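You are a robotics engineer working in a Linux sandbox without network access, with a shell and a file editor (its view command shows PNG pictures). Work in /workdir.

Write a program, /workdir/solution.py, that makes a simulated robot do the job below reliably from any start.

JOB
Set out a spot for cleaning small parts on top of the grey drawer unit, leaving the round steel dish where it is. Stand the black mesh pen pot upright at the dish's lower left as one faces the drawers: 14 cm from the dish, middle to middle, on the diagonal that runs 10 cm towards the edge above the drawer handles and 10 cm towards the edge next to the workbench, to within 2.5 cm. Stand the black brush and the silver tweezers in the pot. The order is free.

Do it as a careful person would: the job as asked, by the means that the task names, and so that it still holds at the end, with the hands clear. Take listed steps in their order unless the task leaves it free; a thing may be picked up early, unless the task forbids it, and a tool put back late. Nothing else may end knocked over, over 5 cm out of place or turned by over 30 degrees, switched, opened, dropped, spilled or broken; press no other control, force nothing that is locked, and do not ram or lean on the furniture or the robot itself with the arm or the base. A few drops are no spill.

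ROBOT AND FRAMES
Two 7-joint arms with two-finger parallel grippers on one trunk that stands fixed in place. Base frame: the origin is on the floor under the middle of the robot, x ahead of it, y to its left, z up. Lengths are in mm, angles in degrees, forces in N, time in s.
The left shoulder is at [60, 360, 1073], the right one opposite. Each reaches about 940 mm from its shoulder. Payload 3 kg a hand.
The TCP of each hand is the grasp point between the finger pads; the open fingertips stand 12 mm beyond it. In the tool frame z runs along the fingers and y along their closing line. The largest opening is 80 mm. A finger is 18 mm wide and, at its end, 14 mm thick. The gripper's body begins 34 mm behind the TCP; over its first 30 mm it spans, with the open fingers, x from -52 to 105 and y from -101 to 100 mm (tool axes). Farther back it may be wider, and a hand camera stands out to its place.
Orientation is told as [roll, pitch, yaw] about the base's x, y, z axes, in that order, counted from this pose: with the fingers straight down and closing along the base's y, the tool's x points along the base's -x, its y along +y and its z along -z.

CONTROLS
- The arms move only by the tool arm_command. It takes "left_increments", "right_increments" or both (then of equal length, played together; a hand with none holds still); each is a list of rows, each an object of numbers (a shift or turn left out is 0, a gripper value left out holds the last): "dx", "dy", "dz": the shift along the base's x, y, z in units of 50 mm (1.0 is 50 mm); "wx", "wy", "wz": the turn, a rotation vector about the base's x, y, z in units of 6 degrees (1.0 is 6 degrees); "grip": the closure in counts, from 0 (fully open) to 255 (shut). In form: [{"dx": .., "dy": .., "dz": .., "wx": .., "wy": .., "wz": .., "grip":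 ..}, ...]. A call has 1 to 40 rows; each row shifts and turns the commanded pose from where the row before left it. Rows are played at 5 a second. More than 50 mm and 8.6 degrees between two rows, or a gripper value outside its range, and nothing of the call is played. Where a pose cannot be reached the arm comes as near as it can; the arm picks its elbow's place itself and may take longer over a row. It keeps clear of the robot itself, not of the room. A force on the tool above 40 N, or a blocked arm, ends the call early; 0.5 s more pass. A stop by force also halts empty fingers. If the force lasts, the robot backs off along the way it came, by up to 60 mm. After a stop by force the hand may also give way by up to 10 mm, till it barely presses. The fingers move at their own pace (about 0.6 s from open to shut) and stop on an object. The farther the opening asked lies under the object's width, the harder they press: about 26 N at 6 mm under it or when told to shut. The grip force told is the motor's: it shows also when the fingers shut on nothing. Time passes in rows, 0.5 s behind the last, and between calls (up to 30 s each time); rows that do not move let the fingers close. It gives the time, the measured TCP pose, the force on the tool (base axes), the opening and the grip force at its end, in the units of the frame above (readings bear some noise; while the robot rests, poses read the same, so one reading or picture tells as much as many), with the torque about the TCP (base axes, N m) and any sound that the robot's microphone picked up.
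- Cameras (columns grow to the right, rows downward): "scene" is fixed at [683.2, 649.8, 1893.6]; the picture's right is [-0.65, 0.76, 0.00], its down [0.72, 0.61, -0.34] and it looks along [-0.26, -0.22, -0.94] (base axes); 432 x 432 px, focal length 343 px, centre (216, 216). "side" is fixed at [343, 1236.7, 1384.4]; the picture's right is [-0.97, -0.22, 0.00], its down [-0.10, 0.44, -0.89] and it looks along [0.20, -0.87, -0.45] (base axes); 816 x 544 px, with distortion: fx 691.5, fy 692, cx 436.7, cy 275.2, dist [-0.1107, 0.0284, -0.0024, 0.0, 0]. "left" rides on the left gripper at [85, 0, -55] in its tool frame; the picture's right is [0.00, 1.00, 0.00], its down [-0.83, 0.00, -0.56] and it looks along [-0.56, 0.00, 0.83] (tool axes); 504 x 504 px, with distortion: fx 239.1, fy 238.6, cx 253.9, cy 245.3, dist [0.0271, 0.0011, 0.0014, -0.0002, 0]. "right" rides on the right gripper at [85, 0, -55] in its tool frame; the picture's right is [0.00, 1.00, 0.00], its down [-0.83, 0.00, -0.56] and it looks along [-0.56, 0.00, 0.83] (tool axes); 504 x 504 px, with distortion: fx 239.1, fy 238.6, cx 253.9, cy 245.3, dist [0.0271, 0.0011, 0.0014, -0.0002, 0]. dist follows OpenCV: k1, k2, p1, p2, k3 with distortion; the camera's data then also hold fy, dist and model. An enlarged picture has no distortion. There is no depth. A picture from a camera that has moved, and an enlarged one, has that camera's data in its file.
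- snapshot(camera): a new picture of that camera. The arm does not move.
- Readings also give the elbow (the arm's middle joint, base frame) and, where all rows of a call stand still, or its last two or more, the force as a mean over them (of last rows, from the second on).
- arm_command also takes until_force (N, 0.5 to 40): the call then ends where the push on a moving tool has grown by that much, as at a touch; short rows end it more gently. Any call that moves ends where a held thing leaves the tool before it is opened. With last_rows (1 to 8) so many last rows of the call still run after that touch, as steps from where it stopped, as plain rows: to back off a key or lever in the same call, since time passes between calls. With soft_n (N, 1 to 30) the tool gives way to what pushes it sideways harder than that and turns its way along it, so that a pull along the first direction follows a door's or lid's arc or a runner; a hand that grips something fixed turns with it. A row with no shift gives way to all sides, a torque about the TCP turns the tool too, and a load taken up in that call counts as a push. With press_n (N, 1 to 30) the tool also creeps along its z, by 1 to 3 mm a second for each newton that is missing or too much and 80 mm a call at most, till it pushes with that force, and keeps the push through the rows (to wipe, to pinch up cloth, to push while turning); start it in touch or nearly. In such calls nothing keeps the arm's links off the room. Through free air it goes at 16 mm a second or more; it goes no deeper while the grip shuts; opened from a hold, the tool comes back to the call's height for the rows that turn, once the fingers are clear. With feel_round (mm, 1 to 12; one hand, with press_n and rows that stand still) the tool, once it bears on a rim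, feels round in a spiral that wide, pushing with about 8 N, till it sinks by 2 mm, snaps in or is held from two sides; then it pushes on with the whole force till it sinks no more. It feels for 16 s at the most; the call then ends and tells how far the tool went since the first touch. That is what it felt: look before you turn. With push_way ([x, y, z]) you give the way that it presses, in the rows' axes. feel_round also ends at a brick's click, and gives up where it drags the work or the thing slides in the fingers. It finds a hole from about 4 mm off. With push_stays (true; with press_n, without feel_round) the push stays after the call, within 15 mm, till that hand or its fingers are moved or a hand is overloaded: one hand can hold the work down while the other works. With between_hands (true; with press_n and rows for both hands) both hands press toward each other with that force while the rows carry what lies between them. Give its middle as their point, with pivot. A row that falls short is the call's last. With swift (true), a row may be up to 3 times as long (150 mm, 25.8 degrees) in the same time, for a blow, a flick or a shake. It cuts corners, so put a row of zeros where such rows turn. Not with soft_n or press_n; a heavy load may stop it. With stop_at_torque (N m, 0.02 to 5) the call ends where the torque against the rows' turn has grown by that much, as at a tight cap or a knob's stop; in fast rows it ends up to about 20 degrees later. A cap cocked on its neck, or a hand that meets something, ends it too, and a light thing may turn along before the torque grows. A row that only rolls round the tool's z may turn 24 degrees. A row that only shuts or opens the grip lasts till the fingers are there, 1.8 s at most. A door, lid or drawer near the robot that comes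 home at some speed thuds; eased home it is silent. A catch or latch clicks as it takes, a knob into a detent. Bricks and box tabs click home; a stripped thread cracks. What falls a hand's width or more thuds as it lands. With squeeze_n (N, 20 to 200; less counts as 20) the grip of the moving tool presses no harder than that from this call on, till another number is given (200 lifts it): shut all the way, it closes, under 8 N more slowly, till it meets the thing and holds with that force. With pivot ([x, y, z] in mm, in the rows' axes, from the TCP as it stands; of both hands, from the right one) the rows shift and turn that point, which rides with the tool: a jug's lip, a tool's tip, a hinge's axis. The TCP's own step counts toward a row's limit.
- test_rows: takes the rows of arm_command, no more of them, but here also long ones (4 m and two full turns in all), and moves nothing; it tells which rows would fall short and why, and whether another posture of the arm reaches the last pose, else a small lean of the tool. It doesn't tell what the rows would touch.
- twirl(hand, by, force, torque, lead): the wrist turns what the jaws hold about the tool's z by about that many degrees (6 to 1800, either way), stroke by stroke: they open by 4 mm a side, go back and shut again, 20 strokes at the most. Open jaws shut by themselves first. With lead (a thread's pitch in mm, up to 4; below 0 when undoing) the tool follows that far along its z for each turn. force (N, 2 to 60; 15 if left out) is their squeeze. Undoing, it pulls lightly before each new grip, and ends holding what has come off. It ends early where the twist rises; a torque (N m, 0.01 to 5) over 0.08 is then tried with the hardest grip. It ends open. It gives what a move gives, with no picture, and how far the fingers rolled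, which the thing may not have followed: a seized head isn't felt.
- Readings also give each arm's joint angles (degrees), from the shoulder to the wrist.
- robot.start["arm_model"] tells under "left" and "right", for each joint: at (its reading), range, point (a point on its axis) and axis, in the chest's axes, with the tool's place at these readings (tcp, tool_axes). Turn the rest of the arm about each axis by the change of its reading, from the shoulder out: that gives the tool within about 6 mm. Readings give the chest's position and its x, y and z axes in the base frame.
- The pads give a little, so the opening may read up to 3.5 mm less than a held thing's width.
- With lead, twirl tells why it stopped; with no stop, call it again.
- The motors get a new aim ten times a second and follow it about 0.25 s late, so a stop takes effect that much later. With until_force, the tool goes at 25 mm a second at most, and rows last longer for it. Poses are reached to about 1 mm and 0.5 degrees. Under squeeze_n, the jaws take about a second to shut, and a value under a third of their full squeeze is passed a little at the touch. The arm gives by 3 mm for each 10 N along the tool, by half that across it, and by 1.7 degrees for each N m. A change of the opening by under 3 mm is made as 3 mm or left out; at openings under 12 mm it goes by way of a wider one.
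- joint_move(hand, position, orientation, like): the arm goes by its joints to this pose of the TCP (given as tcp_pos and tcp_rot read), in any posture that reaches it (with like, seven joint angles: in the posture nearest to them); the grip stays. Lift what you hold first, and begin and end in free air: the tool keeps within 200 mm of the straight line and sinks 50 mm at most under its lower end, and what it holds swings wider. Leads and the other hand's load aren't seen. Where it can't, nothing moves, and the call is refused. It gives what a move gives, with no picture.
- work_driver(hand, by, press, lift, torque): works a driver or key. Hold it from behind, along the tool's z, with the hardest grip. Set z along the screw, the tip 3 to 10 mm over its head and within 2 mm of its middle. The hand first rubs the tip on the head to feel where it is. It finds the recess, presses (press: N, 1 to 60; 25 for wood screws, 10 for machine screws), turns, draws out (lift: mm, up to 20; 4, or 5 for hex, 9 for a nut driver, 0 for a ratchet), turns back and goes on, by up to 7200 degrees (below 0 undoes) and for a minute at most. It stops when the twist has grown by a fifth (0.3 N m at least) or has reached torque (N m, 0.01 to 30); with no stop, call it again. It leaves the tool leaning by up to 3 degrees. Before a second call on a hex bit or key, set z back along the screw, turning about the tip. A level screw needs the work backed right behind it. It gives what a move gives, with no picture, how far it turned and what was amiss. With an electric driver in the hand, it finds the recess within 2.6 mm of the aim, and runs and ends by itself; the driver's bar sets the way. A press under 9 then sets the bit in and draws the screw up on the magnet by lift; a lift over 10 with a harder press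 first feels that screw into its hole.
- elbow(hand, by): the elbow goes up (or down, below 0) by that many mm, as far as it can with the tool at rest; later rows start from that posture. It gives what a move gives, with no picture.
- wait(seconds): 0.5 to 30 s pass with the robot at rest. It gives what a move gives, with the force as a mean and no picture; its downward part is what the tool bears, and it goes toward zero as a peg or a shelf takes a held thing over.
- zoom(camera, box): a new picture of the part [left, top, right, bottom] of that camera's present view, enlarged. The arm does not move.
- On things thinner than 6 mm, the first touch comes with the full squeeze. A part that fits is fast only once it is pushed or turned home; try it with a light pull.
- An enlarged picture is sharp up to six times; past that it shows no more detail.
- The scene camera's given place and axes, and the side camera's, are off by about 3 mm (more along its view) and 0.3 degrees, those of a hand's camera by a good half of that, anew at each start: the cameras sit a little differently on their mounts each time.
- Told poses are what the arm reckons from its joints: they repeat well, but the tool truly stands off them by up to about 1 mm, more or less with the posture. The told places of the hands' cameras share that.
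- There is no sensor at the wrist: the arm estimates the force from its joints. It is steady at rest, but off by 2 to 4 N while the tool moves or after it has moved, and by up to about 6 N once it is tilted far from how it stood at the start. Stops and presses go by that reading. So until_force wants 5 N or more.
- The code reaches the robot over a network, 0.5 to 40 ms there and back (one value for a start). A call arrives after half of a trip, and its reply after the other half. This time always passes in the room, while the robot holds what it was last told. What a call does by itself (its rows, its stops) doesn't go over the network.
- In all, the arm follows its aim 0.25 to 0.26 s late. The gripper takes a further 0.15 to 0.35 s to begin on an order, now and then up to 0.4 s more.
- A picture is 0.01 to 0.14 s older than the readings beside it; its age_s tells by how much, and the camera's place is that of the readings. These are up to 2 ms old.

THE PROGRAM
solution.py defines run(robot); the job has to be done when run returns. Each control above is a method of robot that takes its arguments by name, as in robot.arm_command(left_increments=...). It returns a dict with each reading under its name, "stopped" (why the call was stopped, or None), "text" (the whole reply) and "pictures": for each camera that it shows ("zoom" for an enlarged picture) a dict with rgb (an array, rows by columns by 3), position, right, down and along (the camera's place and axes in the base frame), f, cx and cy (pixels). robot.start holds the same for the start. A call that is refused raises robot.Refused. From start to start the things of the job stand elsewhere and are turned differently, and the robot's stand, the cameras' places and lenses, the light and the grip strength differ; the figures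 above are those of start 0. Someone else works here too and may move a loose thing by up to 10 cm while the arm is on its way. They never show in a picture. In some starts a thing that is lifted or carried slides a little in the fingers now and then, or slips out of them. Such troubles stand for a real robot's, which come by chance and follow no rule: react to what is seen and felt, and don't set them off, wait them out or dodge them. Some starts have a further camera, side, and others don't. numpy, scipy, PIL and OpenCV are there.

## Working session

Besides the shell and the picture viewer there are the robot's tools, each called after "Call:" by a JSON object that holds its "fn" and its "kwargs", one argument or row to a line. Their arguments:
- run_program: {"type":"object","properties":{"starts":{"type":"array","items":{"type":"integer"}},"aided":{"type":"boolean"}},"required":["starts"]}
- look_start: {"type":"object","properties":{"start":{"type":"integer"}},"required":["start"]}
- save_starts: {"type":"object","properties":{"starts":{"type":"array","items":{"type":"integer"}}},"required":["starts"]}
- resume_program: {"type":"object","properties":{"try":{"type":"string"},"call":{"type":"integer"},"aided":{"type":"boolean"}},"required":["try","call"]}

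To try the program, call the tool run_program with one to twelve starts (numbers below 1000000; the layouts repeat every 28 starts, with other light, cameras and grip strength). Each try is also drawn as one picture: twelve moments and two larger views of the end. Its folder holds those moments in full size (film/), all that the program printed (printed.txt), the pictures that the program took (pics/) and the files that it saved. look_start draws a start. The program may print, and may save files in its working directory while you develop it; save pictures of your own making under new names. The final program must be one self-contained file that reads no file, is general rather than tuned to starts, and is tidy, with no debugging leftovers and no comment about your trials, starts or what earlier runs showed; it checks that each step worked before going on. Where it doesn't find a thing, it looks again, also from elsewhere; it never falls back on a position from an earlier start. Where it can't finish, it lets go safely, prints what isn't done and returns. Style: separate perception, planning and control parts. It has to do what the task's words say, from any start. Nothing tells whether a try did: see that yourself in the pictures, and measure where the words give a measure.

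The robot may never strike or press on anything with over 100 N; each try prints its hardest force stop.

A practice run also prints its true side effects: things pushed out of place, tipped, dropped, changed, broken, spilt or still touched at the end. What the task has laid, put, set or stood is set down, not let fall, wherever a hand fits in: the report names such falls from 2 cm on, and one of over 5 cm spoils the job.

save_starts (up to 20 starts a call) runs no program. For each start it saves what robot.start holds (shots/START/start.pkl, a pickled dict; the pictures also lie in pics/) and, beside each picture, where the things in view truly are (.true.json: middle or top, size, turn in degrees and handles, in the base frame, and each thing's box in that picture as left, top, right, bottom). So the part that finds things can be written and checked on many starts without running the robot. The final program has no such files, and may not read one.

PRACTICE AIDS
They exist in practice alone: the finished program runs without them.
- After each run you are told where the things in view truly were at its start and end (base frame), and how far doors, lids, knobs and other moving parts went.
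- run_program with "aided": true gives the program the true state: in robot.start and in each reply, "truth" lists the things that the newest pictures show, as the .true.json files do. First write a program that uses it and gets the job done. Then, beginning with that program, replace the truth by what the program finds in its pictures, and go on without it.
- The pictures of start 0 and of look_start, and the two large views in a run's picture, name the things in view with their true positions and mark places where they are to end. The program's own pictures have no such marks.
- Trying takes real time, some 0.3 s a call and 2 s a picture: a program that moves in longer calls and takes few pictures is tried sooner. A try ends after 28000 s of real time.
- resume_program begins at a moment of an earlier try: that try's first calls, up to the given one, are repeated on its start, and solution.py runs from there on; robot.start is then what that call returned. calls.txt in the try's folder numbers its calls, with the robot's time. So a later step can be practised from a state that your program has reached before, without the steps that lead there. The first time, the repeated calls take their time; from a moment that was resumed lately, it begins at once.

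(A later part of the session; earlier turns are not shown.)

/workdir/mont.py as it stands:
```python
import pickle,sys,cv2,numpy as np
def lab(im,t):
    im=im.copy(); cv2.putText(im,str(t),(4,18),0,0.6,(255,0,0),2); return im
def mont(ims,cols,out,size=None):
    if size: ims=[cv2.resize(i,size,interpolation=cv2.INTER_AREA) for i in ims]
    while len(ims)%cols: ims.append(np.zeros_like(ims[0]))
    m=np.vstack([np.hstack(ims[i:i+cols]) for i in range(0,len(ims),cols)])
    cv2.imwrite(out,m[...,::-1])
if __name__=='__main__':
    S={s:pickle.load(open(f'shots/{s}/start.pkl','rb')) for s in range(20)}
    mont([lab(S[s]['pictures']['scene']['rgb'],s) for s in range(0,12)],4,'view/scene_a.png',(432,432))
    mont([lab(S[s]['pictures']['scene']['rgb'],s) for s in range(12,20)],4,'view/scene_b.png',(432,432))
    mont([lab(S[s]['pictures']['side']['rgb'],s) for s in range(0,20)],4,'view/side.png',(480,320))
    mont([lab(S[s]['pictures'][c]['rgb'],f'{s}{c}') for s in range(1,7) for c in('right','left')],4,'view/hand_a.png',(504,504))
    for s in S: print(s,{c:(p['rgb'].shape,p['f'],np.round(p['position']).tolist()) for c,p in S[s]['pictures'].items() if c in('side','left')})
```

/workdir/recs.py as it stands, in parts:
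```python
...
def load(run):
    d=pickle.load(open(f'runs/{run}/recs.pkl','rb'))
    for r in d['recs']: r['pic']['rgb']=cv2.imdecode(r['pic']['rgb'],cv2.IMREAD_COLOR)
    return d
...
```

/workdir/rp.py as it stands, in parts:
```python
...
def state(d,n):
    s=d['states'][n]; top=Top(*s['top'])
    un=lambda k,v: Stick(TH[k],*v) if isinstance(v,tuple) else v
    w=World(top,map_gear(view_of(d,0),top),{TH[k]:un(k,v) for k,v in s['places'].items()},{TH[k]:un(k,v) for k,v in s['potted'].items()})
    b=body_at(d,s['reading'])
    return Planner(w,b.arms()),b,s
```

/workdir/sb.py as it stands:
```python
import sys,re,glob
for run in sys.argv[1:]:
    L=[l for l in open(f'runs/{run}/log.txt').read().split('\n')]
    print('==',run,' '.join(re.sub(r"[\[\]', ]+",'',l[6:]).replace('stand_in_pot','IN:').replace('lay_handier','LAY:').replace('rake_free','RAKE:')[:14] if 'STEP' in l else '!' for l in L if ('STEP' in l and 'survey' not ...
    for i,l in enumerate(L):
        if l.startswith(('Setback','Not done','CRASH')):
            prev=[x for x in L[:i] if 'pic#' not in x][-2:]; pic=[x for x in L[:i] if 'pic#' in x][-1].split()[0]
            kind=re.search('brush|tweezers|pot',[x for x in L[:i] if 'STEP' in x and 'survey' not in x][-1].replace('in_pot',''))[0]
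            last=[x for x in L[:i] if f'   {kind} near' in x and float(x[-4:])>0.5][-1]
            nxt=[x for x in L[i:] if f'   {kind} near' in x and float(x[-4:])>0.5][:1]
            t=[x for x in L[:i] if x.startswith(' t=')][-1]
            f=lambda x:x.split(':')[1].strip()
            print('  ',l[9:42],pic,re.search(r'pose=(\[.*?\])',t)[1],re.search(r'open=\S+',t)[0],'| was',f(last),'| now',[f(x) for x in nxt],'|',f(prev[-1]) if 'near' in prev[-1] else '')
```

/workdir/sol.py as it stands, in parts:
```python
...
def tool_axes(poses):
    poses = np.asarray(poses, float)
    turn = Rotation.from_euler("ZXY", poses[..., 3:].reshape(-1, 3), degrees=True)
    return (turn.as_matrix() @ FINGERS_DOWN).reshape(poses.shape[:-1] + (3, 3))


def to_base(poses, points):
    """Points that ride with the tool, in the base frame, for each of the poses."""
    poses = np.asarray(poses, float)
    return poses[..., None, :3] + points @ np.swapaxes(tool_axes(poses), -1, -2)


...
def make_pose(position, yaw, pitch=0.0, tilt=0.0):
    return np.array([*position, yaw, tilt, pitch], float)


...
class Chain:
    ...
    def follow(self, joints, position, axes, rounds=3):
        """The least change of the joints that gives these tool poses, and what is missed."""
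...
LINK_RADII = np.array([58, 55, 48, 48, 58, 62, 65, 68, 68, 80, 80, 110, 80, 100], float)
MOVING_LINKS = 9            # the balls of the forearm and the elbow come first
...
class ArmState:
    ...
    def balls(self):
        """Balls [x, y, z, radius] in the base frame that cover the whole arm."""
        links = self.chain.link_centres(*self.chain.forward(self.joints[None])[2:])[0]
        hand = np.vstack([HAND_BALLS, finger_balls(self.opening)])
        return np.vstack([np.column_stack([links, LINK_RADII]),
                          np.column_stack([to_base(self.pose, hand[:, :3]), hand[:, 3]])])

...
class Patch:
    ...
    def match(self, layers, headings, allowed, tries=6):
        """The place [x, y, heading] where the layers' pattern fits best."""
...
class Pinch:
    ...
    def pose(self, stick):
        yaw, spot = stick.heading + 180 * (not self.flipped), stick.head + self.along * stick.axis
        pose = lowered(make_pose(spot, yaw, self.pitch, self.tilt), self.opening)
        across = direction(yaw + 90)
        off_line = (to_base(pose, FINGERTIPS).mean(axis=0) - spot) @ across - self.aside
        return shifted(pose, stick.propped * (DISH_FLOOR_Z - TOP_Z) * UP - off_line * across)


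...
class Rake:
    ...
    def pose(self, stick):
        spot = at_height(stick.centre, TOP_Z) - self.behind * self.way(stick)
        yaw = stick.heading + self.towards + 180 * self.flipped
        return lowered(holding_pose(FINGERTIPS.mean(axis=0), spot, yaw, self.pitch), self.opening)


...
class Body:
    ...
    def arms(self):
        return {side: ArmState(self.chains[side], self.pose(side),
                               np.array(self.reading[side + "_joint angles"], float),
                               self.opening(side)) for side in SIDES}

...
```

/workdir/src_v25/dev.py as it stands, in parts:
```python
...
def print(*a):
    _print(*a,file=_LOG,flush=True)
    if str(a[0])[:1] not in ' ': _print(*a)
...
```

View /workdir/view/a.png

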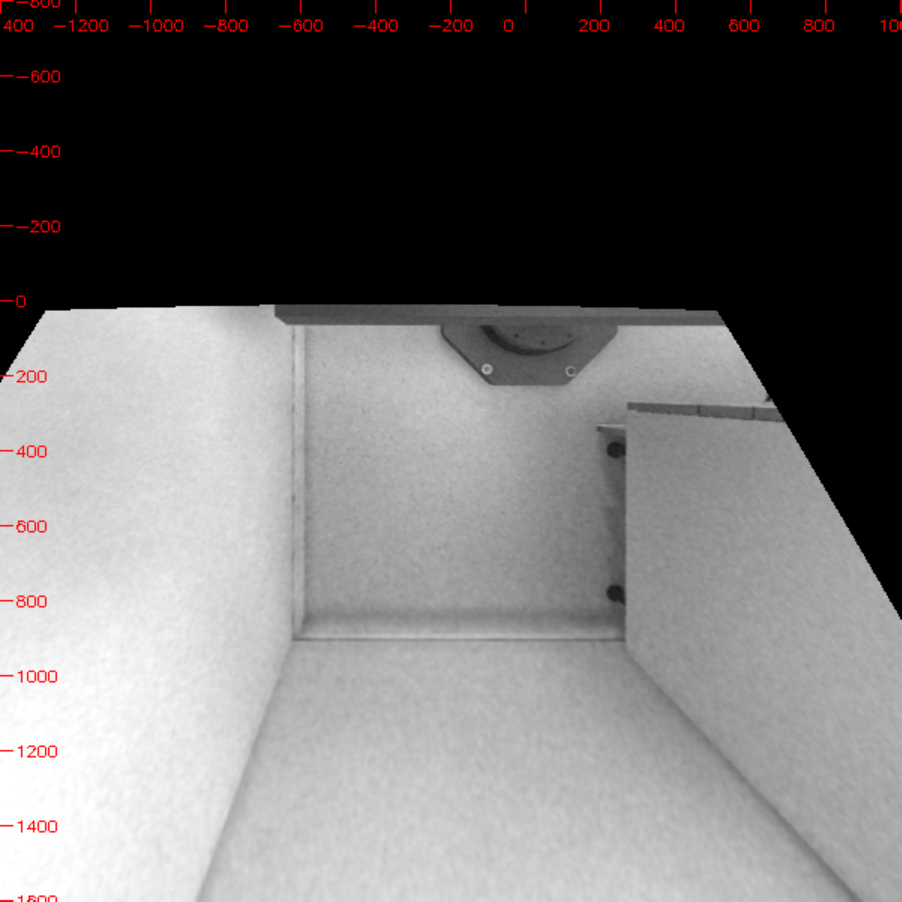

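```bash
cd /workdir && cat > t52.py <<'E'
import numpy as np,sol as S,cv2,json,glob,pickle
from mont import mont,lab
ims=[]
for n in range(20):
    st=pickle.load(open(f'shots/{n}/start.pkl','rb'))
    f=glob.glob(f'shots/{n}/pics/*scene*.true.json')[0]; T=json.load(open(f))
    T=T if isinstance(T,list) else T.get('things',T)
    t=[x for x in T if 'top of' in str(x.get('name'))][0]
    c=np.array(t.get('top',t.get('middle')))[:2]; h=[v for k,v in t.items() if 'turn' in k][0]
    print(n,c,h,np.round(st['right_tcp_pos']),np.round(st['left_tcp_pos']))
E
python t52.py
cat > t53.py <<'E'
import numpy as np,rp,recs
from sol import *
import sol
d=recs.load('026_start112')
P,b,s=rp.state(d,4)
arm=P.arms['right']; other=P.arms['left'].balls()
for z in (896,910,925,939,951):
    j=np.array([[62, 60, 4, 52, -4, 68, 95.]]); pose=make_pose([407,347.6,z],-30)
    j,m,c=arm.chain.follow(j,pose[None,:3],tool_axes(pose[None]),6)
    links=c[0,:MOVING_LINKS]; hand=to_base(pose,np.array([[0,0,-80.],[0,0,-200],[0,0,-260]]))
    mv=np.vstack([links,hand]); r=np.r_[LINK_RADII[:MOVING_LINKS],110,52,52]
    D=np.linalg.norm(mv[:,None]-other[:,:3],axis=-1)-other[:,3]-r[:,None]
    big=other[:,3]>20
    i,k=np.unravel_index(D.argmin(),D.shape)
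    print(z,'old',D[:10][:,big].min().round(),'all',D.min().round(),i,other[k].round())
E
python t53.py; grep -l "meet the other" runs/*/log.txt | wc -l; grep -l "meet the other" runs/*/log.txt; grep -h "out of reach" runs/02*/log.txt runs/019*/log.txt | sed 's/.*open=[0-9.]*//' | sort | uniq -c
```

```text
896 old 68.0 all 19.0 11 [ 335.  337. 1172.    4.]
910 old 55.0 all 10.0 1 [ 325.  331. 1172.    4.]
925 old 40.0 all -1.0 1 [ 325.  331. 1172.    4.]
939 old 27.0 all -10.0 1 [ 325.  331. 1172.    4.]
951 old 16.0 all -16.0 11 [ 377.  370. 1228.    5.]
2
runs/011_start28/log.txt
runs/026_start112/log.txt
      1   ["right hand out of reach, approached as far as the arm can: row 1 (row 1: the arm can't take that pose from this posture; short by 0.0 mm and 3.0 degrees)"]
      3   ['right hand out of reach, approached as far as the arm can: row 1 (row 1: the arm would meet the other arm; short by 23.0 mm and 0.0 degrees)']
      1   ['right hand out of reach, approached as far as the arm can: row 3 (row 3: the arm would meet the other arm; short by 12.0 mm and 0.0 degrees)']Traceback (most recent call last):
  File "/workdir/t52.py", line 9, in <module>
    c=np.array(t.get('top',t.get('middle')))[:2]; h=[v for k,v in t.items() if 'turn' in k][0]
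                                                    ~~~~~~~~~~~~~~~~~~~~~~~~~~~~~~~~~~~~~~~^^^
IndexError: list index out of range
```

```bash
cd /workdir && python - <<'E'
import json,glob,pickle,numpy as np
for n in range(20):
    st=pickle.load(open(f'shots/{n}/start.pkl','rb'))
    f=glob.glob(f'shots/{n}/pics/*scene*.true.json')[0]; T=json.load(open(f))
    T=T if isinstance(T,list) else T.get('things',T)
    t=[x for x in T if 'top of' in str(x.get('name'))][0]
    if n==0: print(t)
    print(n,t.get('top'),t.get('yaw'),np.round(st['right_tcp_pos']),np.round(st['left_tcp_pos']))
E
grep -n -B3 -A3 "meet the other" runs/011_start28/log.txt | cut -c1-260
```

```text
{'name': 'top of the drawer unit', 'top': [540.0, 440.0, 800.0], 'size': [560.0, 480.0], 'yaw': 180.0}
0 [540.0, 440.0, 800.0] 180.0 [ 477.   87. 1114.] [ 322.  409. 1133.]
1 [728.0, -106.0, 800.0] 135.0 [ 507. -209. 1162.] [ 614.  252. 1214.]
2 [658.0, -106.0, 800.0] 135.0 [ 439. -330. 1197.] [ 616.   45. 1172.]
3 [658.0, -106.0, 800.0] 135.0 [ 522. -150. 1154.] [ 568.  248. 1203.]
4 [658.0, -177.0, 800.0] 135.0 [ 469. -335. 1157.] [ 481.   59. 1206.]
5 [658.0, -106.0, 800.0] 135.0 [ 586. -255. 1110.] [ 603.  282. 1142.]
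6 [693.0, -141.0, 800.0] 135.0 [ 574. -298. 1157.] [ 578.  119. 1185.]
7 [622.0, -141.0, 800.0] 135.0 [ 629. -267. 1197.] [ 643.  236. 1124.]
8 [658.0, -106.0, 800.0] 135.0 [ 543. -429. 1151.] [ 516.  120. 1184.]
9 [658.0, -106.0, 800.0] 135.0 [ 421. -302. 1127.] [ 335.   30. 1147.]
10 [658.0, -106.0, 800.0] 135.0 [ 538. -253. 1142.] [ 503.  218. 1138.]
11 [693.0, -71.0, 800.0] 135.0 [ 615. -214. 1173.] [ 541.  208. 1141.]
12 [658.0, -106.0, 800.0] 135.0 [ 459. -364. 1200.] [ 602.  113. 1217.]
13 [658.0, -106.0, 800.0] 135.0 [ 533. -200. 1164.] [ 456.  239. 1184.]
14 [693.0, -141.0, 800.0] 135.0 [ 463. -343. 1214.] [ 583.  117. 1163.]
15 [658.0, -106.0, 800.0] 135.0 [ 534. -246. 1207.] [ 597.  164. 1215.]
16 [622.0, -141.0, 800.0] 135.0 [ 532. -440. 1203.] [ 528.  149. 1216.]
17 [693.0, -71.0, 800.0] 135.0 [ 544. -174. 1148.] [ 586.  209. 1112.]
18 [622.0, -141.0, 800.0] 135.0 [ 554. -368. 1150.] [ 497.  130. 1125.]
19 [658.0, -106.0, 800.0] 135.0 [ 501. -231. 1137.] [ 600.  169. 1190.]
49- t=27.1 r n=11  pose=[406.7, 342.6, 894.2, -29.8, 0.4, 0.1] q=[63, 56, 1, 57, 0, 66, 94] F=[-0.4, -0.7, -0.2] open=2.6  
50- t=29.3 r n=7 UF pose=[409.3, 343.3, 882.4, -30.3, 0.0, 0.0] q=[63, 58, 0, 55, 0, 66, 94] F=[0.5, -0.8, 1.2] open=2.6  
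51- t=30.4 r n=1  pose=[408.8, 342.6, 880.9, -30.3, 0.0, 0.0] q=[63, 58, 0, 56, 0, 66, 94] F=[0.0, -0.4, 0.8] open=23.8  
52: t=32.6 r n=3  pose=[409.2, 342.6, 939.7, -30.3, 0.0, 0.0] q=[44, 62, 42, 52, -37, 77, 106] F=[1.0, 0.0, 0.6] open=23.8  ['right hand out of reach, approached as far as the arm can: row 3 (row 3: the arm would meet the other arm; short by 10.0 mm and 0.0 de
53- STEP survey []
54- plans S4 0 [] -> None cpu 9.0
55: t=33.3 r n=3  pose=[409.2, 342.7, 939.7, -30.3, 0.0, 0.0] q=[44, 62, 42, 52, -37, 77, 106] F=[1.0, 0.1, 0.4] open=23.8  ['right hand out of reach, approached as far as the arm can: row 1 (row 1: the arm would meet the other arm; short by 23.0 mm and 0.0 de
56- plans S5 0 [] -> None cpu 9.0
57: t=34.0 r n=3  pose=[409.2, 342.7, 939.7, -30.3, 0.0, 0.0] q=[44, 62, 42, 52, -37, 77, 106] F=[1.0, 0.1, 0.5] open=23.8  ['right hand out of reach, approached as far as the arm can: row 1 (row 1: the arm would meet the other arm; short by 23.0 mm and 0.0 de
58- plans S6 0 [] -> None cpu 9.0
59: t=34.8 r n=3  pose=[409.2, 342.7, 939.7, -30.3, 0.0, 0.0] q=[44, 62, 42, 52, -37, 77, 106] F=[1.0, 0.0, 0.5] open=23.8  ['right hand out of reach, approached as far as the arm can: row 1 (row 1: the arm would meet the other arm; short by 23.0 mm and 0.0 de
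60-  pic#17 scene zoom
61-   dish near [527.0, 275.0] r30: [525.8, 274.2] s=0.71
62-  pic#18 scene zoom
```

```bash
cd /workdir && for r in 100 101; do python sb.py 026_start$r | head -1; grep -v "pic#" runs/026_start$r/log.txt | grep -v "r135.*s=0.[0-3]" | sed 's/q=\[[^]]*\]//' | cut -c1-170 | awk '/STEP stand_in_pot \[.tweezers/{f=1} f' | grep -v "plans\|dish near\|brush near" | head -75; done
```

```text
== 026_start100 align_cameras move_pot640.0- IN:tweezers LAY:brush IN:brush ! IN:brush ! IN:brush move_pot638.0-
 STEP stand_in_pot ['tweezers', '']
 t=50.9 r n=21  pose=[300.7, -112.3, 893.1, 132.2, 0.0, 35.0]  F=[1.1, -1.9, 0.2] open=35.9  
   tweezers near [330.0, -145.0] r30: c=[327.1, -148.3] h=-48.0 s=0.85
 t=52.5 r n=3  pose=[298.5, -115.6, 839.0, 132.0, 0.0, 34.9]  F=[0.8, -2.2, 0.3] open=35.9  
   tweezers near [327.0, -148.0] r30: c=[326.9, -148.1] h=-48.0 s=0.79
 t=56.0 r n=12 UF pose=[297.3, -115.7, 815.9, 132.0, 0.1, 34.9]  F=[1.5, -0.8, -0.3] open=35.9  
   tweezers near [327.0, -148.0] r30: c=[326.7, -147.5] h=-48.0 s=0.78
 t=57.8 r n=1  pose=[297.4, -115.7, 815.9, 132.1, 0.2, 35.3]  F=[2.0, -1.1, -0.3] open=2.6  
 t=59.6 r n=3  pose=[297.3, -115.5, 840.9, 132.1, 0.2, 35.3]  F=[0.5, -1.1, -2.8] open=2.6  
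 t=64.3 r n=21  pose=[643.0, -101.4, 1013.4, 74.6, -0.1, -36.8]  F=[-0.1, -0.8, 1.2] open=2.2  
   pot near [640.0, -115.0] r10: [636.2, -119.7] s=0.99
 t=65.0 r n=1  pose=[639.4, -105.7, 1015.2, 75.2, -0.2, -36.8]  F=[0.9, -0.9, 1.4] open=2.2  
 t=70.2 r n=21 UF pose=[637.8, -115.6, 917.3, 75.2, 0.2, -36.4]  F=[0.9, -1.6, 1.5] open=2.2 STOP stopped in row 21 (right hand): TOUCH 
 t=71.3 r n=1  pose=[637.8, -115.6, 917.3, 75.2, 0.2, -36.4]  F=[0.9, -1.7, 1.1] open=14.4  
 t=72.5 r n=3  pose=[629.3, -144.7, 976.8, 75.2, 0.2, -36.4]  F=[0.4, 0.0, 1.1] open=14.4  
 STEP survey []
 t=75.8 r n=14  pose=[330.7, -379.7, 1181.4, -0.2, 0.0, -0.3]  F=[1.1, -1.7, -0.7] open=14.4  
   pot near [636.0, -120.0] r30: [640.2, -114.7] s=0.79
   mouth change 63
   tweezers on dish: c=[640.7, -178.6] h=43.0 s=0.09
 t=92.9 r n=10  pose=[471.2, -149.5, 1012.9, -29.9, 0.1, 25.0]  F=[0.0, -1.8, 0.1] open=14.4  
   tweezers near [425.0, -122.0] r190: c=[275.4, -62.6] h=44.5 s=0.30
 t=98.0 r n=10  pose=[329.4, -379.9, 1180.9, -0.0, -0.2, -0.2]  F=[0.3, -1.7, 0.2] open=14.4  
 t=101.4 l n=13  pose=[634.0, 109.7, 1013.4, 60.2, -0.2, 25.0]  F=[-0.4, -0.5, -2.0] open=79.9  
   tweezers near [608.0, 63.0] r190: c=[793.2, 51.1] h=135.1 s=0.43
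 t=107.1 l n=13  pose=[331.1, 380.2, 1180.3, -0.2, 0.1, 0.1]  F=[-1.4, -0.7, 0.5] open=79.9  
 t=110.0 r n=10  pose=[651.3, -272.4, 1014.2, 59.8, 0.0, 24.9]  F=[0.3, -2.6, -1.0] open=14.4  
   tweezers near [624.0, -319.0] r190: c=[587.9, -466.5] h=135.4 s=0.18
 t=115.3 r n=10  pose=[329.8, -380.3, 1180.3, 0.3, 0.1, -0.1]  F=[0.5, -0.7, -0.9] open=14.4  
 t=120.4 r n=22  pose=[760.6, -107.5, 1013.8, 150.0, 0.0, 25.3]  F=[0.9, -0.8, -1.3] open=14.4  
   tweezers near [807.0, -134.0] r190: c=[904.7, -59.3] h=134.9 s=0.46
 t=128.3 r n=22  pose=[329.4, -381.0, 1179.9, -0.1, 0.0, -0.1]  F=[-0.2, -1.9, -0.1] open=14.4  
 STEP lay_handier ['brush', '', '']
 t=135.6 r n=24  pose=[773.4, -184.7, 889.9, 157.0, -0.2, -0.1]  F=[0.4, -1.5, 0.1] open=36.3  
 t=136.9 r n=3  pose=[764.6, -193.4, 834.4, 156.9, 0.2, 0.2]  F=[0.7, -1.5, 0.1] open=36.3  
 t=139.7 r n=11 UF pose=[762.8, -190.8, 814.3, 156.9, -0.1, -0.2]  F=[0.9, -1.4, 0.2] open=36.3  
 t=141.0 r n=1  pose=[762.8, -190.8, 814.4, 156.9, -0.1, -0.2]  F=[0.9, -1.3, 0.4] open=10.0  
 t=142.8 r n=3  pose=[762.2, -190.7, 838.5, 156.9, -0.1, -0.2]  F=[0.8, -1.1, -0.1] open=10.0  
 t=151.3 r n=40  pose=[587.9, 42.0, 826.5, 30.2, -0.1, -0.2]  F=[0.1, -0.6, -0.3] open=10.0  
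 t=153.3 r n=7 UF pose=[586.7, 40.7, 816.0, 29.7, -0.1, 0.3]  F=[1.9, 0.7, 1.7] open=10.0  
 t=154.2 r n=1  pose=[586.6, 41.1, 814.9, 29.7, -0.1, -0.2]  F=[1.8, -0.4, -1.4] open=24.1  
 t=155.3 r n=3  pose=[586.7, 40.7, 875.1, 29.7, -0.1, -0.3]  F=[1.0, -0.9, -0.5] open=24.1  
 STEP survey []
 t=159.1 r n=16  pose=[329.8, -379.6, 1180.4, 0.3, 0.3, 0.4]  F=[-0.1, -1.3, -0.4] open=24.1  
   pot near [640.0, -115.0] r30: [640.2, -114.7] s=0.79
   mouth change 0
 STEP stand_in_pot ['brush', '']
 t=166.4 l n=24  pose=[540.8, 18.7, 892.1, -149.8, 0.3, 34.8]  F=[-2.1, 1.6, 0.1] open=36.3  
 t=167.6 l n=3  pose=[538.4, 13.9, 839.3, -150.2, -0.3, 34.8]  F=[-0.1, 0.8, 1.5] open=36.3  
Setback: the place of the brush has changed
 STEP survey []
 t=173.6 l n=26  pose=[329.6, 379.0, 1179.7, 0.4, -0.1, -0.0]  F=[-0.2, 0.0, 0.8] open=36.3  
   pot near [640.0, -115.0] r30: [640.2, -114.7] s=0.79
   mouth change 0
 STEP stand_in_pot ['brush', '']
 t=180.1 l n=24  pose=[542.3, -43.0, 892.6, -147.3, -0.1, 35.2]  F=[-1.3, 2.2, 1.6] open=36.3  
 t=181.3 l n=3  pose=[538.1, -47.3, 838.4, -147.7, 0.3, 35.1]  F=[-1.7, 2.1, 1.1] open=36.3  
 t=184.2 l n=11 UF pose=[538.4, -47.0, 816.0, -147.2, -0.2, 35.1]  F=[0.5, 0.4, 0.3] open=36.3  
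 t=185.5 l n=1  pose=[538.4, -47.0, 816.1, -147.2, -0.2, 35.1]  F=[0.7, 0.3, 0.1] open=12.2  
 t=187.0 l n=3  pose=[538.1, -46.9, 840.4, -147.2, -0.2, 35.1]  F=[-0.7, 1.7, 0.6] open=12.2  
 t=188.2 l n=24  pose=[551.6, -56.8, 882.9, -136.4, -0.2, 26.0]  F=[-1.1, 2.2, 1.1] open=0.0 STOP stopped in row 4 (left hand): the held thing left the tool 
Setback: the left hand did not arrive (stopped in row 4 (left hand): the held thing left the tool; the commanded pose is now the measured one)
 t=189.4 l n=1  pose=[551.6, -56.8, 883.2, -136.4, -0.2, 26.1]  F=[-0.9, 2.2, 0.0] open=24.1  
 t=190.3 l n=2  pose=[551.4, -57.2, 932.9, -136.4, -0.2, 26.0]  F=[-0.4, 0.4, 1.4] open=24.1  
 STEP survey []
 t=195.1 l n=21  pose=[330.0, 380.3, 1179.4, -0.0, 0.1, 0.1]  F=[-0.4, 1.7, -0.2] open=24.1  
   pot near [640.0, -115.0] r30: [640.2, -114.7] s=0.80
   mouth change 0
 STEP stand_in_pot ['brush', '']
 t=201.6 l n=24  pose=[540.2, -48.4, 890.3, -143.6, 0.1, 39.8]  F=[-1.0, 1.0, 0.6] open=35.9  
 t=202.8 l n=3  pose=[536.8, -50.6, 839.4, -144.2, -0.2, 40.4]  F=[-1.5, 1.9, 2.2] open=35.9  
 t=205.9 l n=12 UF pose=[537.4, -52.2, 816.3, -144.2, -0.3, 39.8]  F=[-1.3, 1.3, -0.3] open=35.9  
 t=207.4 l n=1  pose=[537.3, -52.4, 816.4, -144.2, 0.0, 39.8]  F=[-1.4, 1.2, 1.6] open=12.2  
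 t=209.0 l n=3  pose=[537.0, -52.3, 841.3, -144.2, 0.0, 39.7]  F=[-0.1, 1.2, -0.2] open=12.2  
 t=213.7 l n=21  pose=[641.9, -131.7, 1021.7, -90.1, 0.1, -32.1]  F=[-0.5, 0.2, 1.1] open=12.2  
== 026_start101 align_cameras move_pot703.05 IN:tweezers ! IN:tweezers ! LAY:brush IN:brush
 STEP stand_in_pot ['tweezers', '']
 t=52.0 l n=24  pose=[489.5, -53.9, 892.2, -164.0, -0.3, 35.1]  F=[-1.8, -0.9, -0.1] open=35.7  
   tweezers near [531.0, -41.0] r30: c=[527.1, -41.2] h=16.4 s=0.87
 t=53.6 l n=3  pose=[484.5, -53.3, 838.6, -163.4, 0.2, 35.0]  F=[-1.8, -0.9, -1.0] open=35.7  
   tweezers near [527.0, -41.0] r30: c=[527.4, -41.6] h=16.3 s=0.81
 t=56.9 l n=11 UF pose=[485.9, -54.0, 817.0, -164.0, 0.1, 35.0]  F=[-2.6, -2.4, -1.8] open=35.7  
   tweezers near [527.0, -42.0] r30: c=[526.9, -41.4] h=16.4 s=0.86
 t=58.5 l n=1  pose=[486.1, -53.9, 817.2, -163.9, 0.2, 35.0]  F=[-2.5, -2.5, -1.7] open=3.0  
 t=60.1 l n=3  pose=[485.8, -54.5, 841.2, -163.9, 0.2, 34.9]  F=[-1.0, -2.4, -0.4] open=3.0  
 t=62.1 l n=27  pose=[541.7, -28.2, 904.3, -134.9, -0.1, 17.5]  F=[-1.3, -2.2, 0.8] open=0.0 STOP stopped in row 7 (left hand): the held thing left the tool 
Setback: the left hand did not arrive (stopped in row 7 (left hand): the held thing left the tool; the commanded pose is now the measured one)
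 t=63.2 l n=1  pose=[541.6, -28.0, 904.0, -134.8, -0.1, 17.5]  F=[-1.0, -1.7, 1.0] open=24.0  
 t=64.2 l n=2  pose=[541.8, -28.1, 954.3, -134.8, -0.1, 17.5]  F=[0.8, -0.8, -0.3] open=24.0  
 STEP survey []
 t=69.0 l n=21  pose=[329.1, 380.7, 1179.6, -0.0, 0.3, 0.0]  F=[-2.2, -0.2, -0.2] open=24.0  
   pot near [705.0, 59.0] r30: [705.0, 58.8] s=0.83
   mouth change 0
   tweezers near [527.0, -41.0] r30: c=[587.8, -61.5] h=17.1 s=0.67
   tweezers near [588.0, -62.0] r30: c=[585.3, -62.2] h=17.0 s=0.67
 STEP stand_in_pot ['tweezers', '']
 t=78.7 l n=24  pose=[543.2, -76.5, 891.3, -162.9, -0.1, 35.0]  F=[-1.0, -1.8, -0.7] open=36.0  
   tweezers near [585.0, -62.0] r30: c=[588.0, -60.3] h=18.2 s=0.54
 t=80.5 l n=3  pose=[543.6, -74.1, 839.2, -161.9, -0.2, 34.9]  F=[-2.3, -2.3, -0.1] open=36.0  
   tweezers near [585.0, -61.0] r30: c=[586.6, -61.0] h=18.0 s=0.56
 t=84.1 l n=12 UF pose=[543.1, -75.1, 815.4, -162.0, 0.2, 35.1]  F=[-0.8, -1.5, 1.5] open=36.0  
   tweezers near [585.0, -62.0] r30: c=[587.6, -60.8] h=18.6 s=0.55
 t=86.1 l n=1  pose=[543.3, -75.0, 815.6, -162.0, 0.2, 35.1]  F=[-0.7, -1.6, 1.5] open=5.1  
 t=87.0 l n=2  pose=[540.5, -72.9, 816.6, -161.9, 0.2, 35.1]  F=[-0.9, -1.7, -0.2] open=5.1  
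 t=88.7 l n=3  pose=[540.6, -72.4, 841.7, -162.0, 0.2, 35.1]  F=[-1.2, -1.6, -0.6] open=5.1  
 t=94.6 l n=27  pose=[700.7, 43.2, 1014.4, -105.1, -0.1, -37.0]  F=[-1.1, 0.7, -1.2] open=5.1  
   pot near [705.0, 59.0] r10: [700.8, 57.0] s=0.93
 t=95.4 l n=1  pose=[696.7, 42.6, 1013.8, -105.1, -0.1, -36.9]  F=[0.8, 0.6, -1.0] open=5.1  
 t=97.5 l n=20 UF pose=[697.6, 46.8, 970.5, -105.1, -0.1, -37.0]  F=[-0.9, 1.4, -1.2] open=0.0 STOP stopped in row 9 (left hand): the held thing left the tool 
Setback: the fingers do not hold the tweezers
 t=98.6 l n=1  pose=[697.7, 46.8, 970.9, -105.1, -0.1, -37.0]  F=[-0.5, 0.4, -0.2] open=24.0  
 t=99.6 l n=2  pose=[697.5, 46.9, 1020.0, -105.0, -0.1, -36.9]  F=[-0.1, 0.7, -2.3] open=24.0  
 STEP survey []
 t=103.3 l n=16  pose=[330.5, 379.9, 1180.8, -0.1, 0.1, -0.1]  F=[0.0, 0.4, 0.2] open=24.0  
   pot near [701.0, 57.0] r30: [704.8, 58.5] s=0.83
   mouth change 11
   tweezers near [585.0, -62.0] r30: c=[656.1, -130.2] h=117.1 s=0.10
   tweezers on dish: c=[721.4, 14.1] h=165.2 s=0.12
 t=123.4 r n=13  pose=[491.7, -2.1, 1013.7, 89.9, -0.0, 25.1]  F=[-1.1, -1.9, 0.4] open=80.0  
   tweezers near [492.0, -56.0] r190: c=[346.4, -87.7] h=134.8 s=0.36
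 t=130.1 r n=13  pose=[330.9, -380.0, 1180.8, 0.1, -0.1, -0.2]  F=[-4.0, -1.2, -0.3] open=80.0  
 t=135.2 l n=22  pose=[628.0, 100.5, 1015.5, -150.1, -0.2, 24.8]  F=[-0.5, -1.4, 0.2] open=24.0  
   tweezers near [676.0, 128.0] r190: c=[614.2, 274.3] h=44.9 s=0.28
 t=142.7 l n=22  pose=[330.3, 380.1, 1178.7, 0.0, -0.1, 0.2]  F=[0.5, -0.9, -0.7] open=24.0  
 t=146.8 r n=13  pose=[690.4, -200.6, 1014.6, 89.7, 0.2, 25.0]  F=[-2.8, -1.2, -0.2] open=80.0  
   tweezers near [691.0, -254.0] r190: c=[499.5, -240.1] h=134.9 s=0.36
 t=153.4 r n=13  pose=[331.3, -379.9, 1179.8, 0.2, -0.1, 0.2]  F=[-0.4, -1.4, 1.3] open=80.0  
 t=159.9 r n=25  pose=[819.9, -69.7, 1014.6, 179.7, -0.1, 24.9]  F=[-2.4, -1.8, -1.3] open=80.0  
   tweezers near [874.0, -70.0] r190: c=[848.3, -188.4] h=28.8 s=0.22
 t=168.3 r n=25  pose=[329.5, -379.0, 1179.8, 0.4, -0.1, -0.0]  F=[-1.1, -1.2, -1.4] open=80.0  
 STEP lay_handier ['brush', '', '']
 t=174.8 r n=18  pose=[809.8, -193.2, 890.9, 27.8, -0.1, -15.1]  F=[0.2, -2.4, -0.5] open=36.5  
 t=176.1 r n=3  pose=[815.4, -189.0, 838.0, 26.7, 0.0, -14.7]  F=[-1.6, -1.8, -0.4] open=36.5  
 t=179.2 r n=12 UF pose=[819.6, -186.6, 814.8, 26.8, 0.3, -15.1]  F=[-2.3, -2.0, 1.1] open=36.5  
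 t=180.4 r n=1  pose=[819.6, -186.6, 814.8, 26.8, 0.3, -15.1]  F=[-2.1, -1.9, 1.3] open=10.1  
 t=182.2 r n=3  pose=[819.5, -186.8, 839.5, 26.8, 0.3, -15.0]  F=[-1.2, -1.3, 0.8] open=10.1  
 t=185.9 r n=16  pose=[633.7, -235.0, 828.1, -29.6, -0.4, -15.4]  F=[-2.0, -3.5, 0.0] open=10.1  
 t=187.9 r n=7 UF pose=[633.8, -234.6, 815.8, -29.5, 0.2, -15.0]  F=[-1.6, -3.7, 1.3] open=10.1  
 t=188.8 r n=1  pose=[633.8, -234.6, 815.8, -29.5, 0.2, -15.0]  F=[-1.6, -3.7, 1.3] open=24.2  
 t=189.9 r n=3  pose=[633.4, -233.9, 875.1, -29.5, 0.2, -14.9]  F=[-2.7, -3.1, -1.2] open=24.2  
 STEP survey []
 t=193.1 r n=13  pose=[330.0, -380.1, 1180.8, -0.0, -0.1, -0.1]  F=[-1.7, -0.4, 0.4] open=24.2  
   pot near [705.0, 59.0] r30: [704.8, 58.0] s=0.81
   mouth change 4
 STEP stand_in_pot ['brush', '']
 t=200.4 r n=24  pose=[605.6, -220.1, 892.3, 150.4, -0.1, 35.0]  F=[-3.3, -2.7, 1.6] open=36.2  
 t=201.7 r n=3  pose=[603.5, -218.0, 838.8, 150.2, -0.2, 34.9]  F=[-1.2, -2.6, 0.9] open=36.2  
 t=204.7 r n=12 UF pose=[605.3, -218.0, 817.2, 150.8, 0.0, 35.4]  F=[-2.6, -4.6, -0.2] open=36.2  
 t=206.0 r n=1  pose=[605.4, -217.8, 817.3, 150.9, 0.5, 35.3]  F=[-2.8, -4.1, -0.3] open=11.8  
 t=207.7 r n=3  pose=[604.8, -218.1, 842.1, 150.9, 0.5, 35.3]  F=[-2.6, -2.9, 1.2] open=11.8  
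 t=213.0 r n=24  pose=[713.0, 70.1, 1021.0, 59.9, -0.5, -36.9]  F=[-0.8, -1.8, 0.5] open=11.8  
```

```bash
cd /workdir && tail -32 runs/026_start100/log.txt | grep -v "pic#" | sed 's/q=\[[^]]*\]//' | cut -c1-150 | head -5;  grep -v "pic#" runs/026_start100/log.txt | grep -v "r135.*s=0.[0-3]" | sed 's/q=\[[^]]*\]//' | cut -c1-150 | grep -B12 -A8 "STEP move_pot .*638"; python - <<'E'
import glob,re
from collections import defaultdict
R=defaultdict(list)
for f in sorted(glob.glob('runs/01[5-9]*/log.txt')+glob.glob('runs/02*/log.txt')):
    last=None; sb=False
    for l in open(f):
        if 'STEP' in l and 'survey' not in l: last=re.sub(r"[\[\]',]",'',l).split()[1:3]; sb=False
        if l.startswith('Setback'): sb=True
        if 'mouth change' in l and last:
            k=(last[0],last[1] if last[0]=='stand_in_pot' else '',sb); R[k].append(int(l.split()[-1]))
for k,v in R.items(): print(k,len(v),sorted(v)[:14],'...',sorted(v)[-12:])
E
```

```text
   brush near [888.0, -151.0] r135: c=[893.6, -28.0] h=135.6 s=0.21
   brush near [642.0, -400.0] r135: c=[702.5, -277.2] h=96.5 s=0.12
 STEP move_pot [[638.0, -119.0]]
 plans S30 4 [('r', 0.27), ('r', 0.34), ('l', 0.41), ('l', 0.43)] -> ([0], RimGrip(around=np.float64(140.0), depth=8.0, flipped=False, opening=30.0)) 
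 t=232.7 r n=13  pose=[610.6, -68.9, 964.5, 50.0, -0.1, 0.2]  F=[0.8, -1.6, -0.5] open=30.0  
   pot near [640.0, -115.0] r10: [636.5, -117.4] s=0.90
 t=214.5 l n=1  pose=[637.6, -133.9, 1019.9, -90.1, 0.2, -32.0]  F=[-0.1, -2.6, 0.7] open=12.2  
 t=219.2 l n=21 UF pose=[636.8, -122.3, 920.9, -90.1, -0.3, -32.3]  F=[-1.7, -1.3, 0.8] open=12.2  
 t=220.6 l n=1  pose=[636.8, -122.3, 921.0, -90.1, -0.3, -32.3]  F=[-2.0, -1.5, 1.0] open=20.4  
 t=221.8 l n=3  pose=[637.1, -96.2, 983.3, -89.9, -0.2, -32.4]  F=[0.2, -1.0, 0.0] open=20.4  
 STEP survey []
 plans S29 8 [('l', 0.32), ('l', 0.64), ('l', 0.8), ('l', 1.11)] -> ([0], None) cpu 52.9
 t=225.7 l n=17  pose=[329.1, 379.3, 1180.0, -0.2, -0.1, -0.3]  F=[-0.5, -1.7, -0.1] open=20.4  
   dish near [638.0, -260.0] r30: [638.4, -260.2] s=0.76
   pot near [636.0, -117.0] r30: [640.0, -93.4] s=0.81
   pot near [640.0, -93.0] r30: [640.0, -93.4] s=0.83
   mouth change 908
 STEP move_pot [[638.0, -119.0]]
 plans S30 4 [('r', 0.27), ('r', 0.34), ('l', 0.41), ('l', 0.43)] -> ([0], RimGrip(around=np.float64(140.0), depth=8.0, flipped=False, opening=30.0)) 
 t=232.7 r n=13  pose=[610.6, -68.9, 964.5, 50.0, -0.1, 0.2]  F=[0.8, -1.6, -0.5] open=30.0  
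   pot near [640.0, -93.0] r30: [639.0, -95.9] s=0.82
 t=233.6 r n=2  pose=[609.4, -71.7, 925.5, 50.0, 0.2, -0.3]  F=[1.4, -0.7, 0.3] open=30.0  
   pot near [639.0, -96.0] r30: [636.0, -96.4] s=0.72
 t=238.0 r n=18 UF pose=[607.9, -72.3, 889.2, 49.9, -0.2, -0.0]  F=[0.9, -1.7, 0.2] open=30.0  
   pot near [636.0, -96.0] r30: [637.7, -98.4] s=0.81
 t=239.4 r n=1  pose=[607.6, -71.5, 889.1, 49.9, -0.2, 0.1]  F=[0.7, -1.0, 0.3] open=4.8  
('move_pot', '', False) 80 [0, 0, 0, 0, 0, 0, 0, 0, 0, 0, 0, 0, 0, 0] ... [2181, 2208, 2232, 2351, 2407, 2449, 2468, 2543, 2575, 2845, 2985, 3149]
('move_pot', '', True) 7 [0, 0, 0, 0, 0, 1, 345] ... [0, 0, 0, 0, 0, 1, 345]
('lay_handier', '', True) 141 [0, 0, 0, 0, 0, 0, 0, 0, 0, 0, 0, 0, 0, 0] ... [0, 0, 1, 1, 1, 114, 120, 120, 123, 128, 128, 131]
('lay_handier', '', False) 57 [0, 0, 0, 0, 0, 0, 0, 0, 0, 0, 0, 0, 0, 0] ... [0, 0, 1, 1, 2, 2, 3, 4, 12, 110, 588, 789]
('stand_in_pot', 'tweezers', False) 35 [1, 63, 110, 160, 176, 182, 222, 247, 254, 256, 257, 294, 304, 332] ... [502, 518, 524, 528, 541, 550, 563, 565, 571, 581, 687, 757]
('stand_in_pot', 'brush', True) 8 [0, 0, 0, 0, 0, 0, 0, 0] ... [0, 0, 0, 0, 0, 0, 0, 0]
('stand_in_pot', 'brush', False) 36 [573, 584, 610, 624, 634, 682, 686, 698, 712, 753, 770, 847, 862, 873] ... [1106, 1119, 1120, 1134, 1139, 1186, 1203, 1246, 1261, 1361, 1441, 1680]
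('stand_in_pot', 'tweezers', True) 62 [0, 0, 0, 0, 0, 0, 0, 0, 0, 0, 0, 0, 0, 0] ... [0, 0, 0, 0, 0, 0, 0, 0, 0, 0, 11, 130]
('align_cameras', '', True) 2 [0, 0] ... [0, 0]
('align_cameras', '', False) 18 [0, 0, 0, 0, 0, 0, 0, 0, 0, 0, 0, 0, 0, 0] ... [0, 0, 0, 0, 0, 0, 0, 0, 0, 0, 0, 2]
```

```bash
cd /workdir && python - <<'E'
import glob,re,numpy as np
out=[]
for f in sorted(glob.glob('runs/0[0-2]*/log.txt')):
    last=None; pot=None; insurvey=False; sb=False;prev=None
    for l in open(f):
        if 'STEP' in l:
            insurvey='survey' in l
            if not insurvey: last=re.sub(r"[\[\]',]",'',l).split()[1:3]; sb=False
        if l.startswith('Setback'): sb=True
        m=re.match(r'   pot near .* r30: \[(.*), (.*)\] s=',l)
        if m and insurvey: pot=np.array([float(m[1]),float(m[2])])
        if 'mouth change' in l:
            if prev is not None and last and last[0]=='stand_in_pot':
                out.append((round(float(np.linalg.norm(pot-prev)),1),f[5:-8],last[1],sb,int(l.split()[-1])))
            prev=pot
print(len(out)); print(sorted(out)[-14:]); print([o for o in out if o[2]=='tweezers' and not o[3] and o[4]<120])
E
```

```text
300
[(3.0, '014_start66', 'brush', False, 1088), (3.2, '013_start47', 'brush', False, 1049), (3.5, '014_start58', 'brush', False, 1165), (3.7, '023_start62', 'brush', False, 1361), (3.8, '007_start8', 'brush', False, 1323), (3.8, '019_start84', 'brush', False, 1246), (3.8, '026_start98', 'brush', False, 1441), (4.0, '009_start19', 'tweezers', False, 900), (4.0, '023_start47', 'brush', False, 1680), (4.1, '007_start12', 'brush', False, 1275), (10.5, '018_start71', 'brush', True, 0), (10.7, '005_start0', 'tweezers', False, 525), (12.6, '018_start71', 'brush', False, 753), (21.3, '026_start100', 'brush', False, 908)]
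[(0.8, '007_start8', 'tweezers', False, 90), (1.1, '018_start71', 'tweezers', False, 1), (0.0, '023_start47', 'tweezers', False, 110), (0.0, '026_start100', 'tweezers', False, 63)]
```

```bash
cd /workdir && grep -n "pic#\|t=2[12]" runs/026_start100/log.txt | sed 's/q=\[[^]]*\]//' | cut -c1-120 | grep -A12 "t=213.7"; cat sh2.py
```

```text
250: t=213.7 l n=21  pose=[641.9, -131.7, 1021.7, -90.1, 0.1, -32.1]  F=[-0.5, 0.2, 1.1] open=12.2  
251:  pic#68 left
253: t=214.5 l n=1  pose=[637.6, -133.9, 1019.9, -90.1, 0.2, -32.0]  F=[-0.1, -2.6, 0.7] open=12.2  
254: t=219.2 l n=21 UF pose=[636.8, -122.3, 920.9, -90.1, -0.3, -32.3]  F=[-1.7, -1.3, 0.8] open=12.2  
255: t=220.6 l n=1  pose=[636.8, -122.3, 921.0, -90.1, -0.3, -32.3]  F=[-2.0, -1.5, 1.0] open=20.4  
256: t=221.8 l n=3  pose=[637.1, -96.2, 983.3, -89.9, -0.2, -32.4]  F=[0.2, -1.0, 0.0] open=20.4  
259: t=225.7 l n=17  pose=[329.1, 379.3, 1180.0, -0.2, -0.1, -0.3]  F=[-0.5, -1.7, -0.1] open=20.4  
260:  pic#69 scene zoom
262:  pic#70 scene zoom
264:  pic#71 scene zoom
267:  pic#72 scene zoom
269:  pic#73 scene zoom
271:  pic#74 scene zoom
import sys,cv2,numpy as np,recs,functools
from mont import mont,lab
load=functools.cache(recs.load); ims=[]
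for a in sys.argv[1:]:
    if '_' in a: run=a; continue
    ims.append((f'{run[9:]}#{a}',load(run)['recs'][int(a)]['pic']['rgb']))
S=480 if len(ims)<=6 else 370
mont([lab(cv2.resize(im,(S,S),interpolation=cv2.INTER_AREA),n) for n,im in ims],min(len(ims),3 if len(ims)<=6 else 4),'view/a.png')
```

```bash
cd /workdir && grep -n "pic#" runs/026_start100/log.txt | tail -32 | tr -s ' ' | cut -d' ' -f2- | tr '\n' ';'; python sh2.py 026_start100 63 68 70 85 86 88
```

```text
pic#55 left;pic#56 scene zoom;pic#57 scene zoom;pic#58 scene zoom;pic#59 left;pic#60 left;pic#61 left;pic#62 scene zoom;pic#63 scene zoom;pic#64 scene zoom;pic#65 left;pic#66 left;pic#67 left;pic#68 left;pic#69 scene zoom;pic#70 scene zoom;pic#71 scene zoom;pic#72 scene zoom;pic#73 scene zoom;pic#74 scene zoom;pic#75 scene zoom;pic#76 scene zoom;pic#77 scene zoom;pic#78 scene zoom;pic#79 scene zoom;pic#80 scene zoom;pic#81 right;pic#82 right;pic#83 right;pic#84 scene zoom;pic#85 scene zoom;pic#86 scene zoom;Traceback (most recent call last):
  File "/workdir/sh2.py", line 6, in <module>
    ims.append((f'{run[9:]}#{a}',load(run)['recs'][int(a)]['pic']['rgb']))
                                 ~~~~~~~~~~~~~~~~~^^^^^^^^
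IndexError: list index out of range
```

View /workdir/view/a.png

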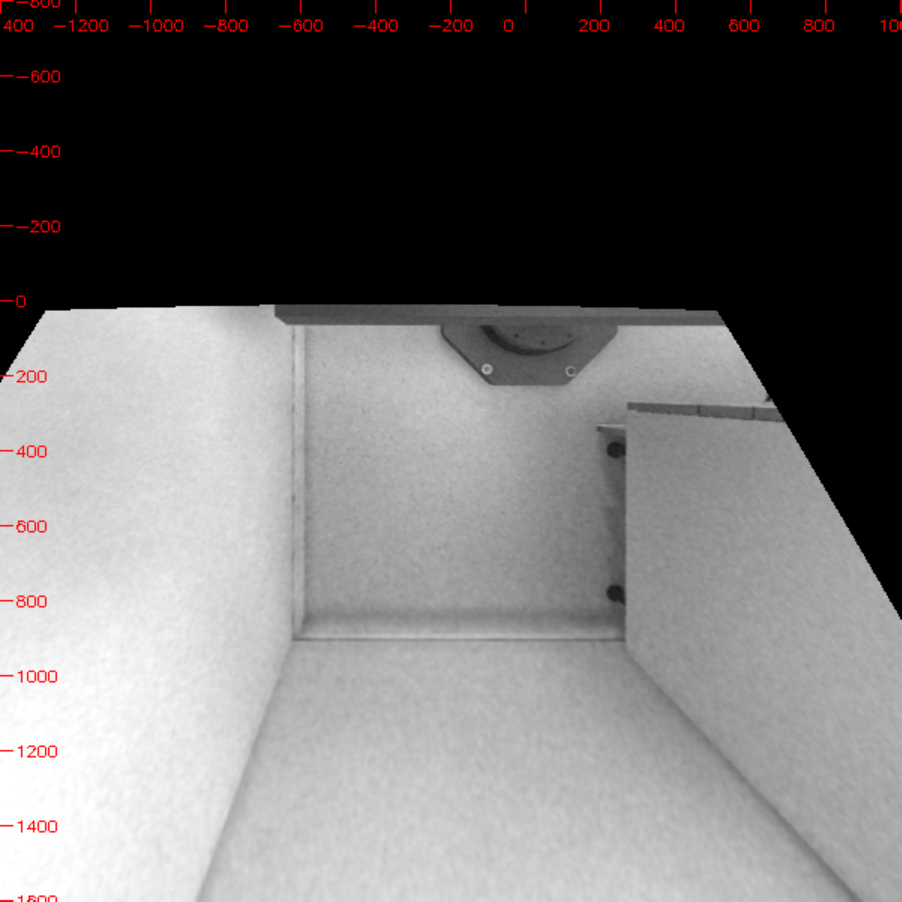

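```bash
cd /workdir && python sh2.py 026_start100 63 68 70 81 82 83
```

```text
(no output)
```

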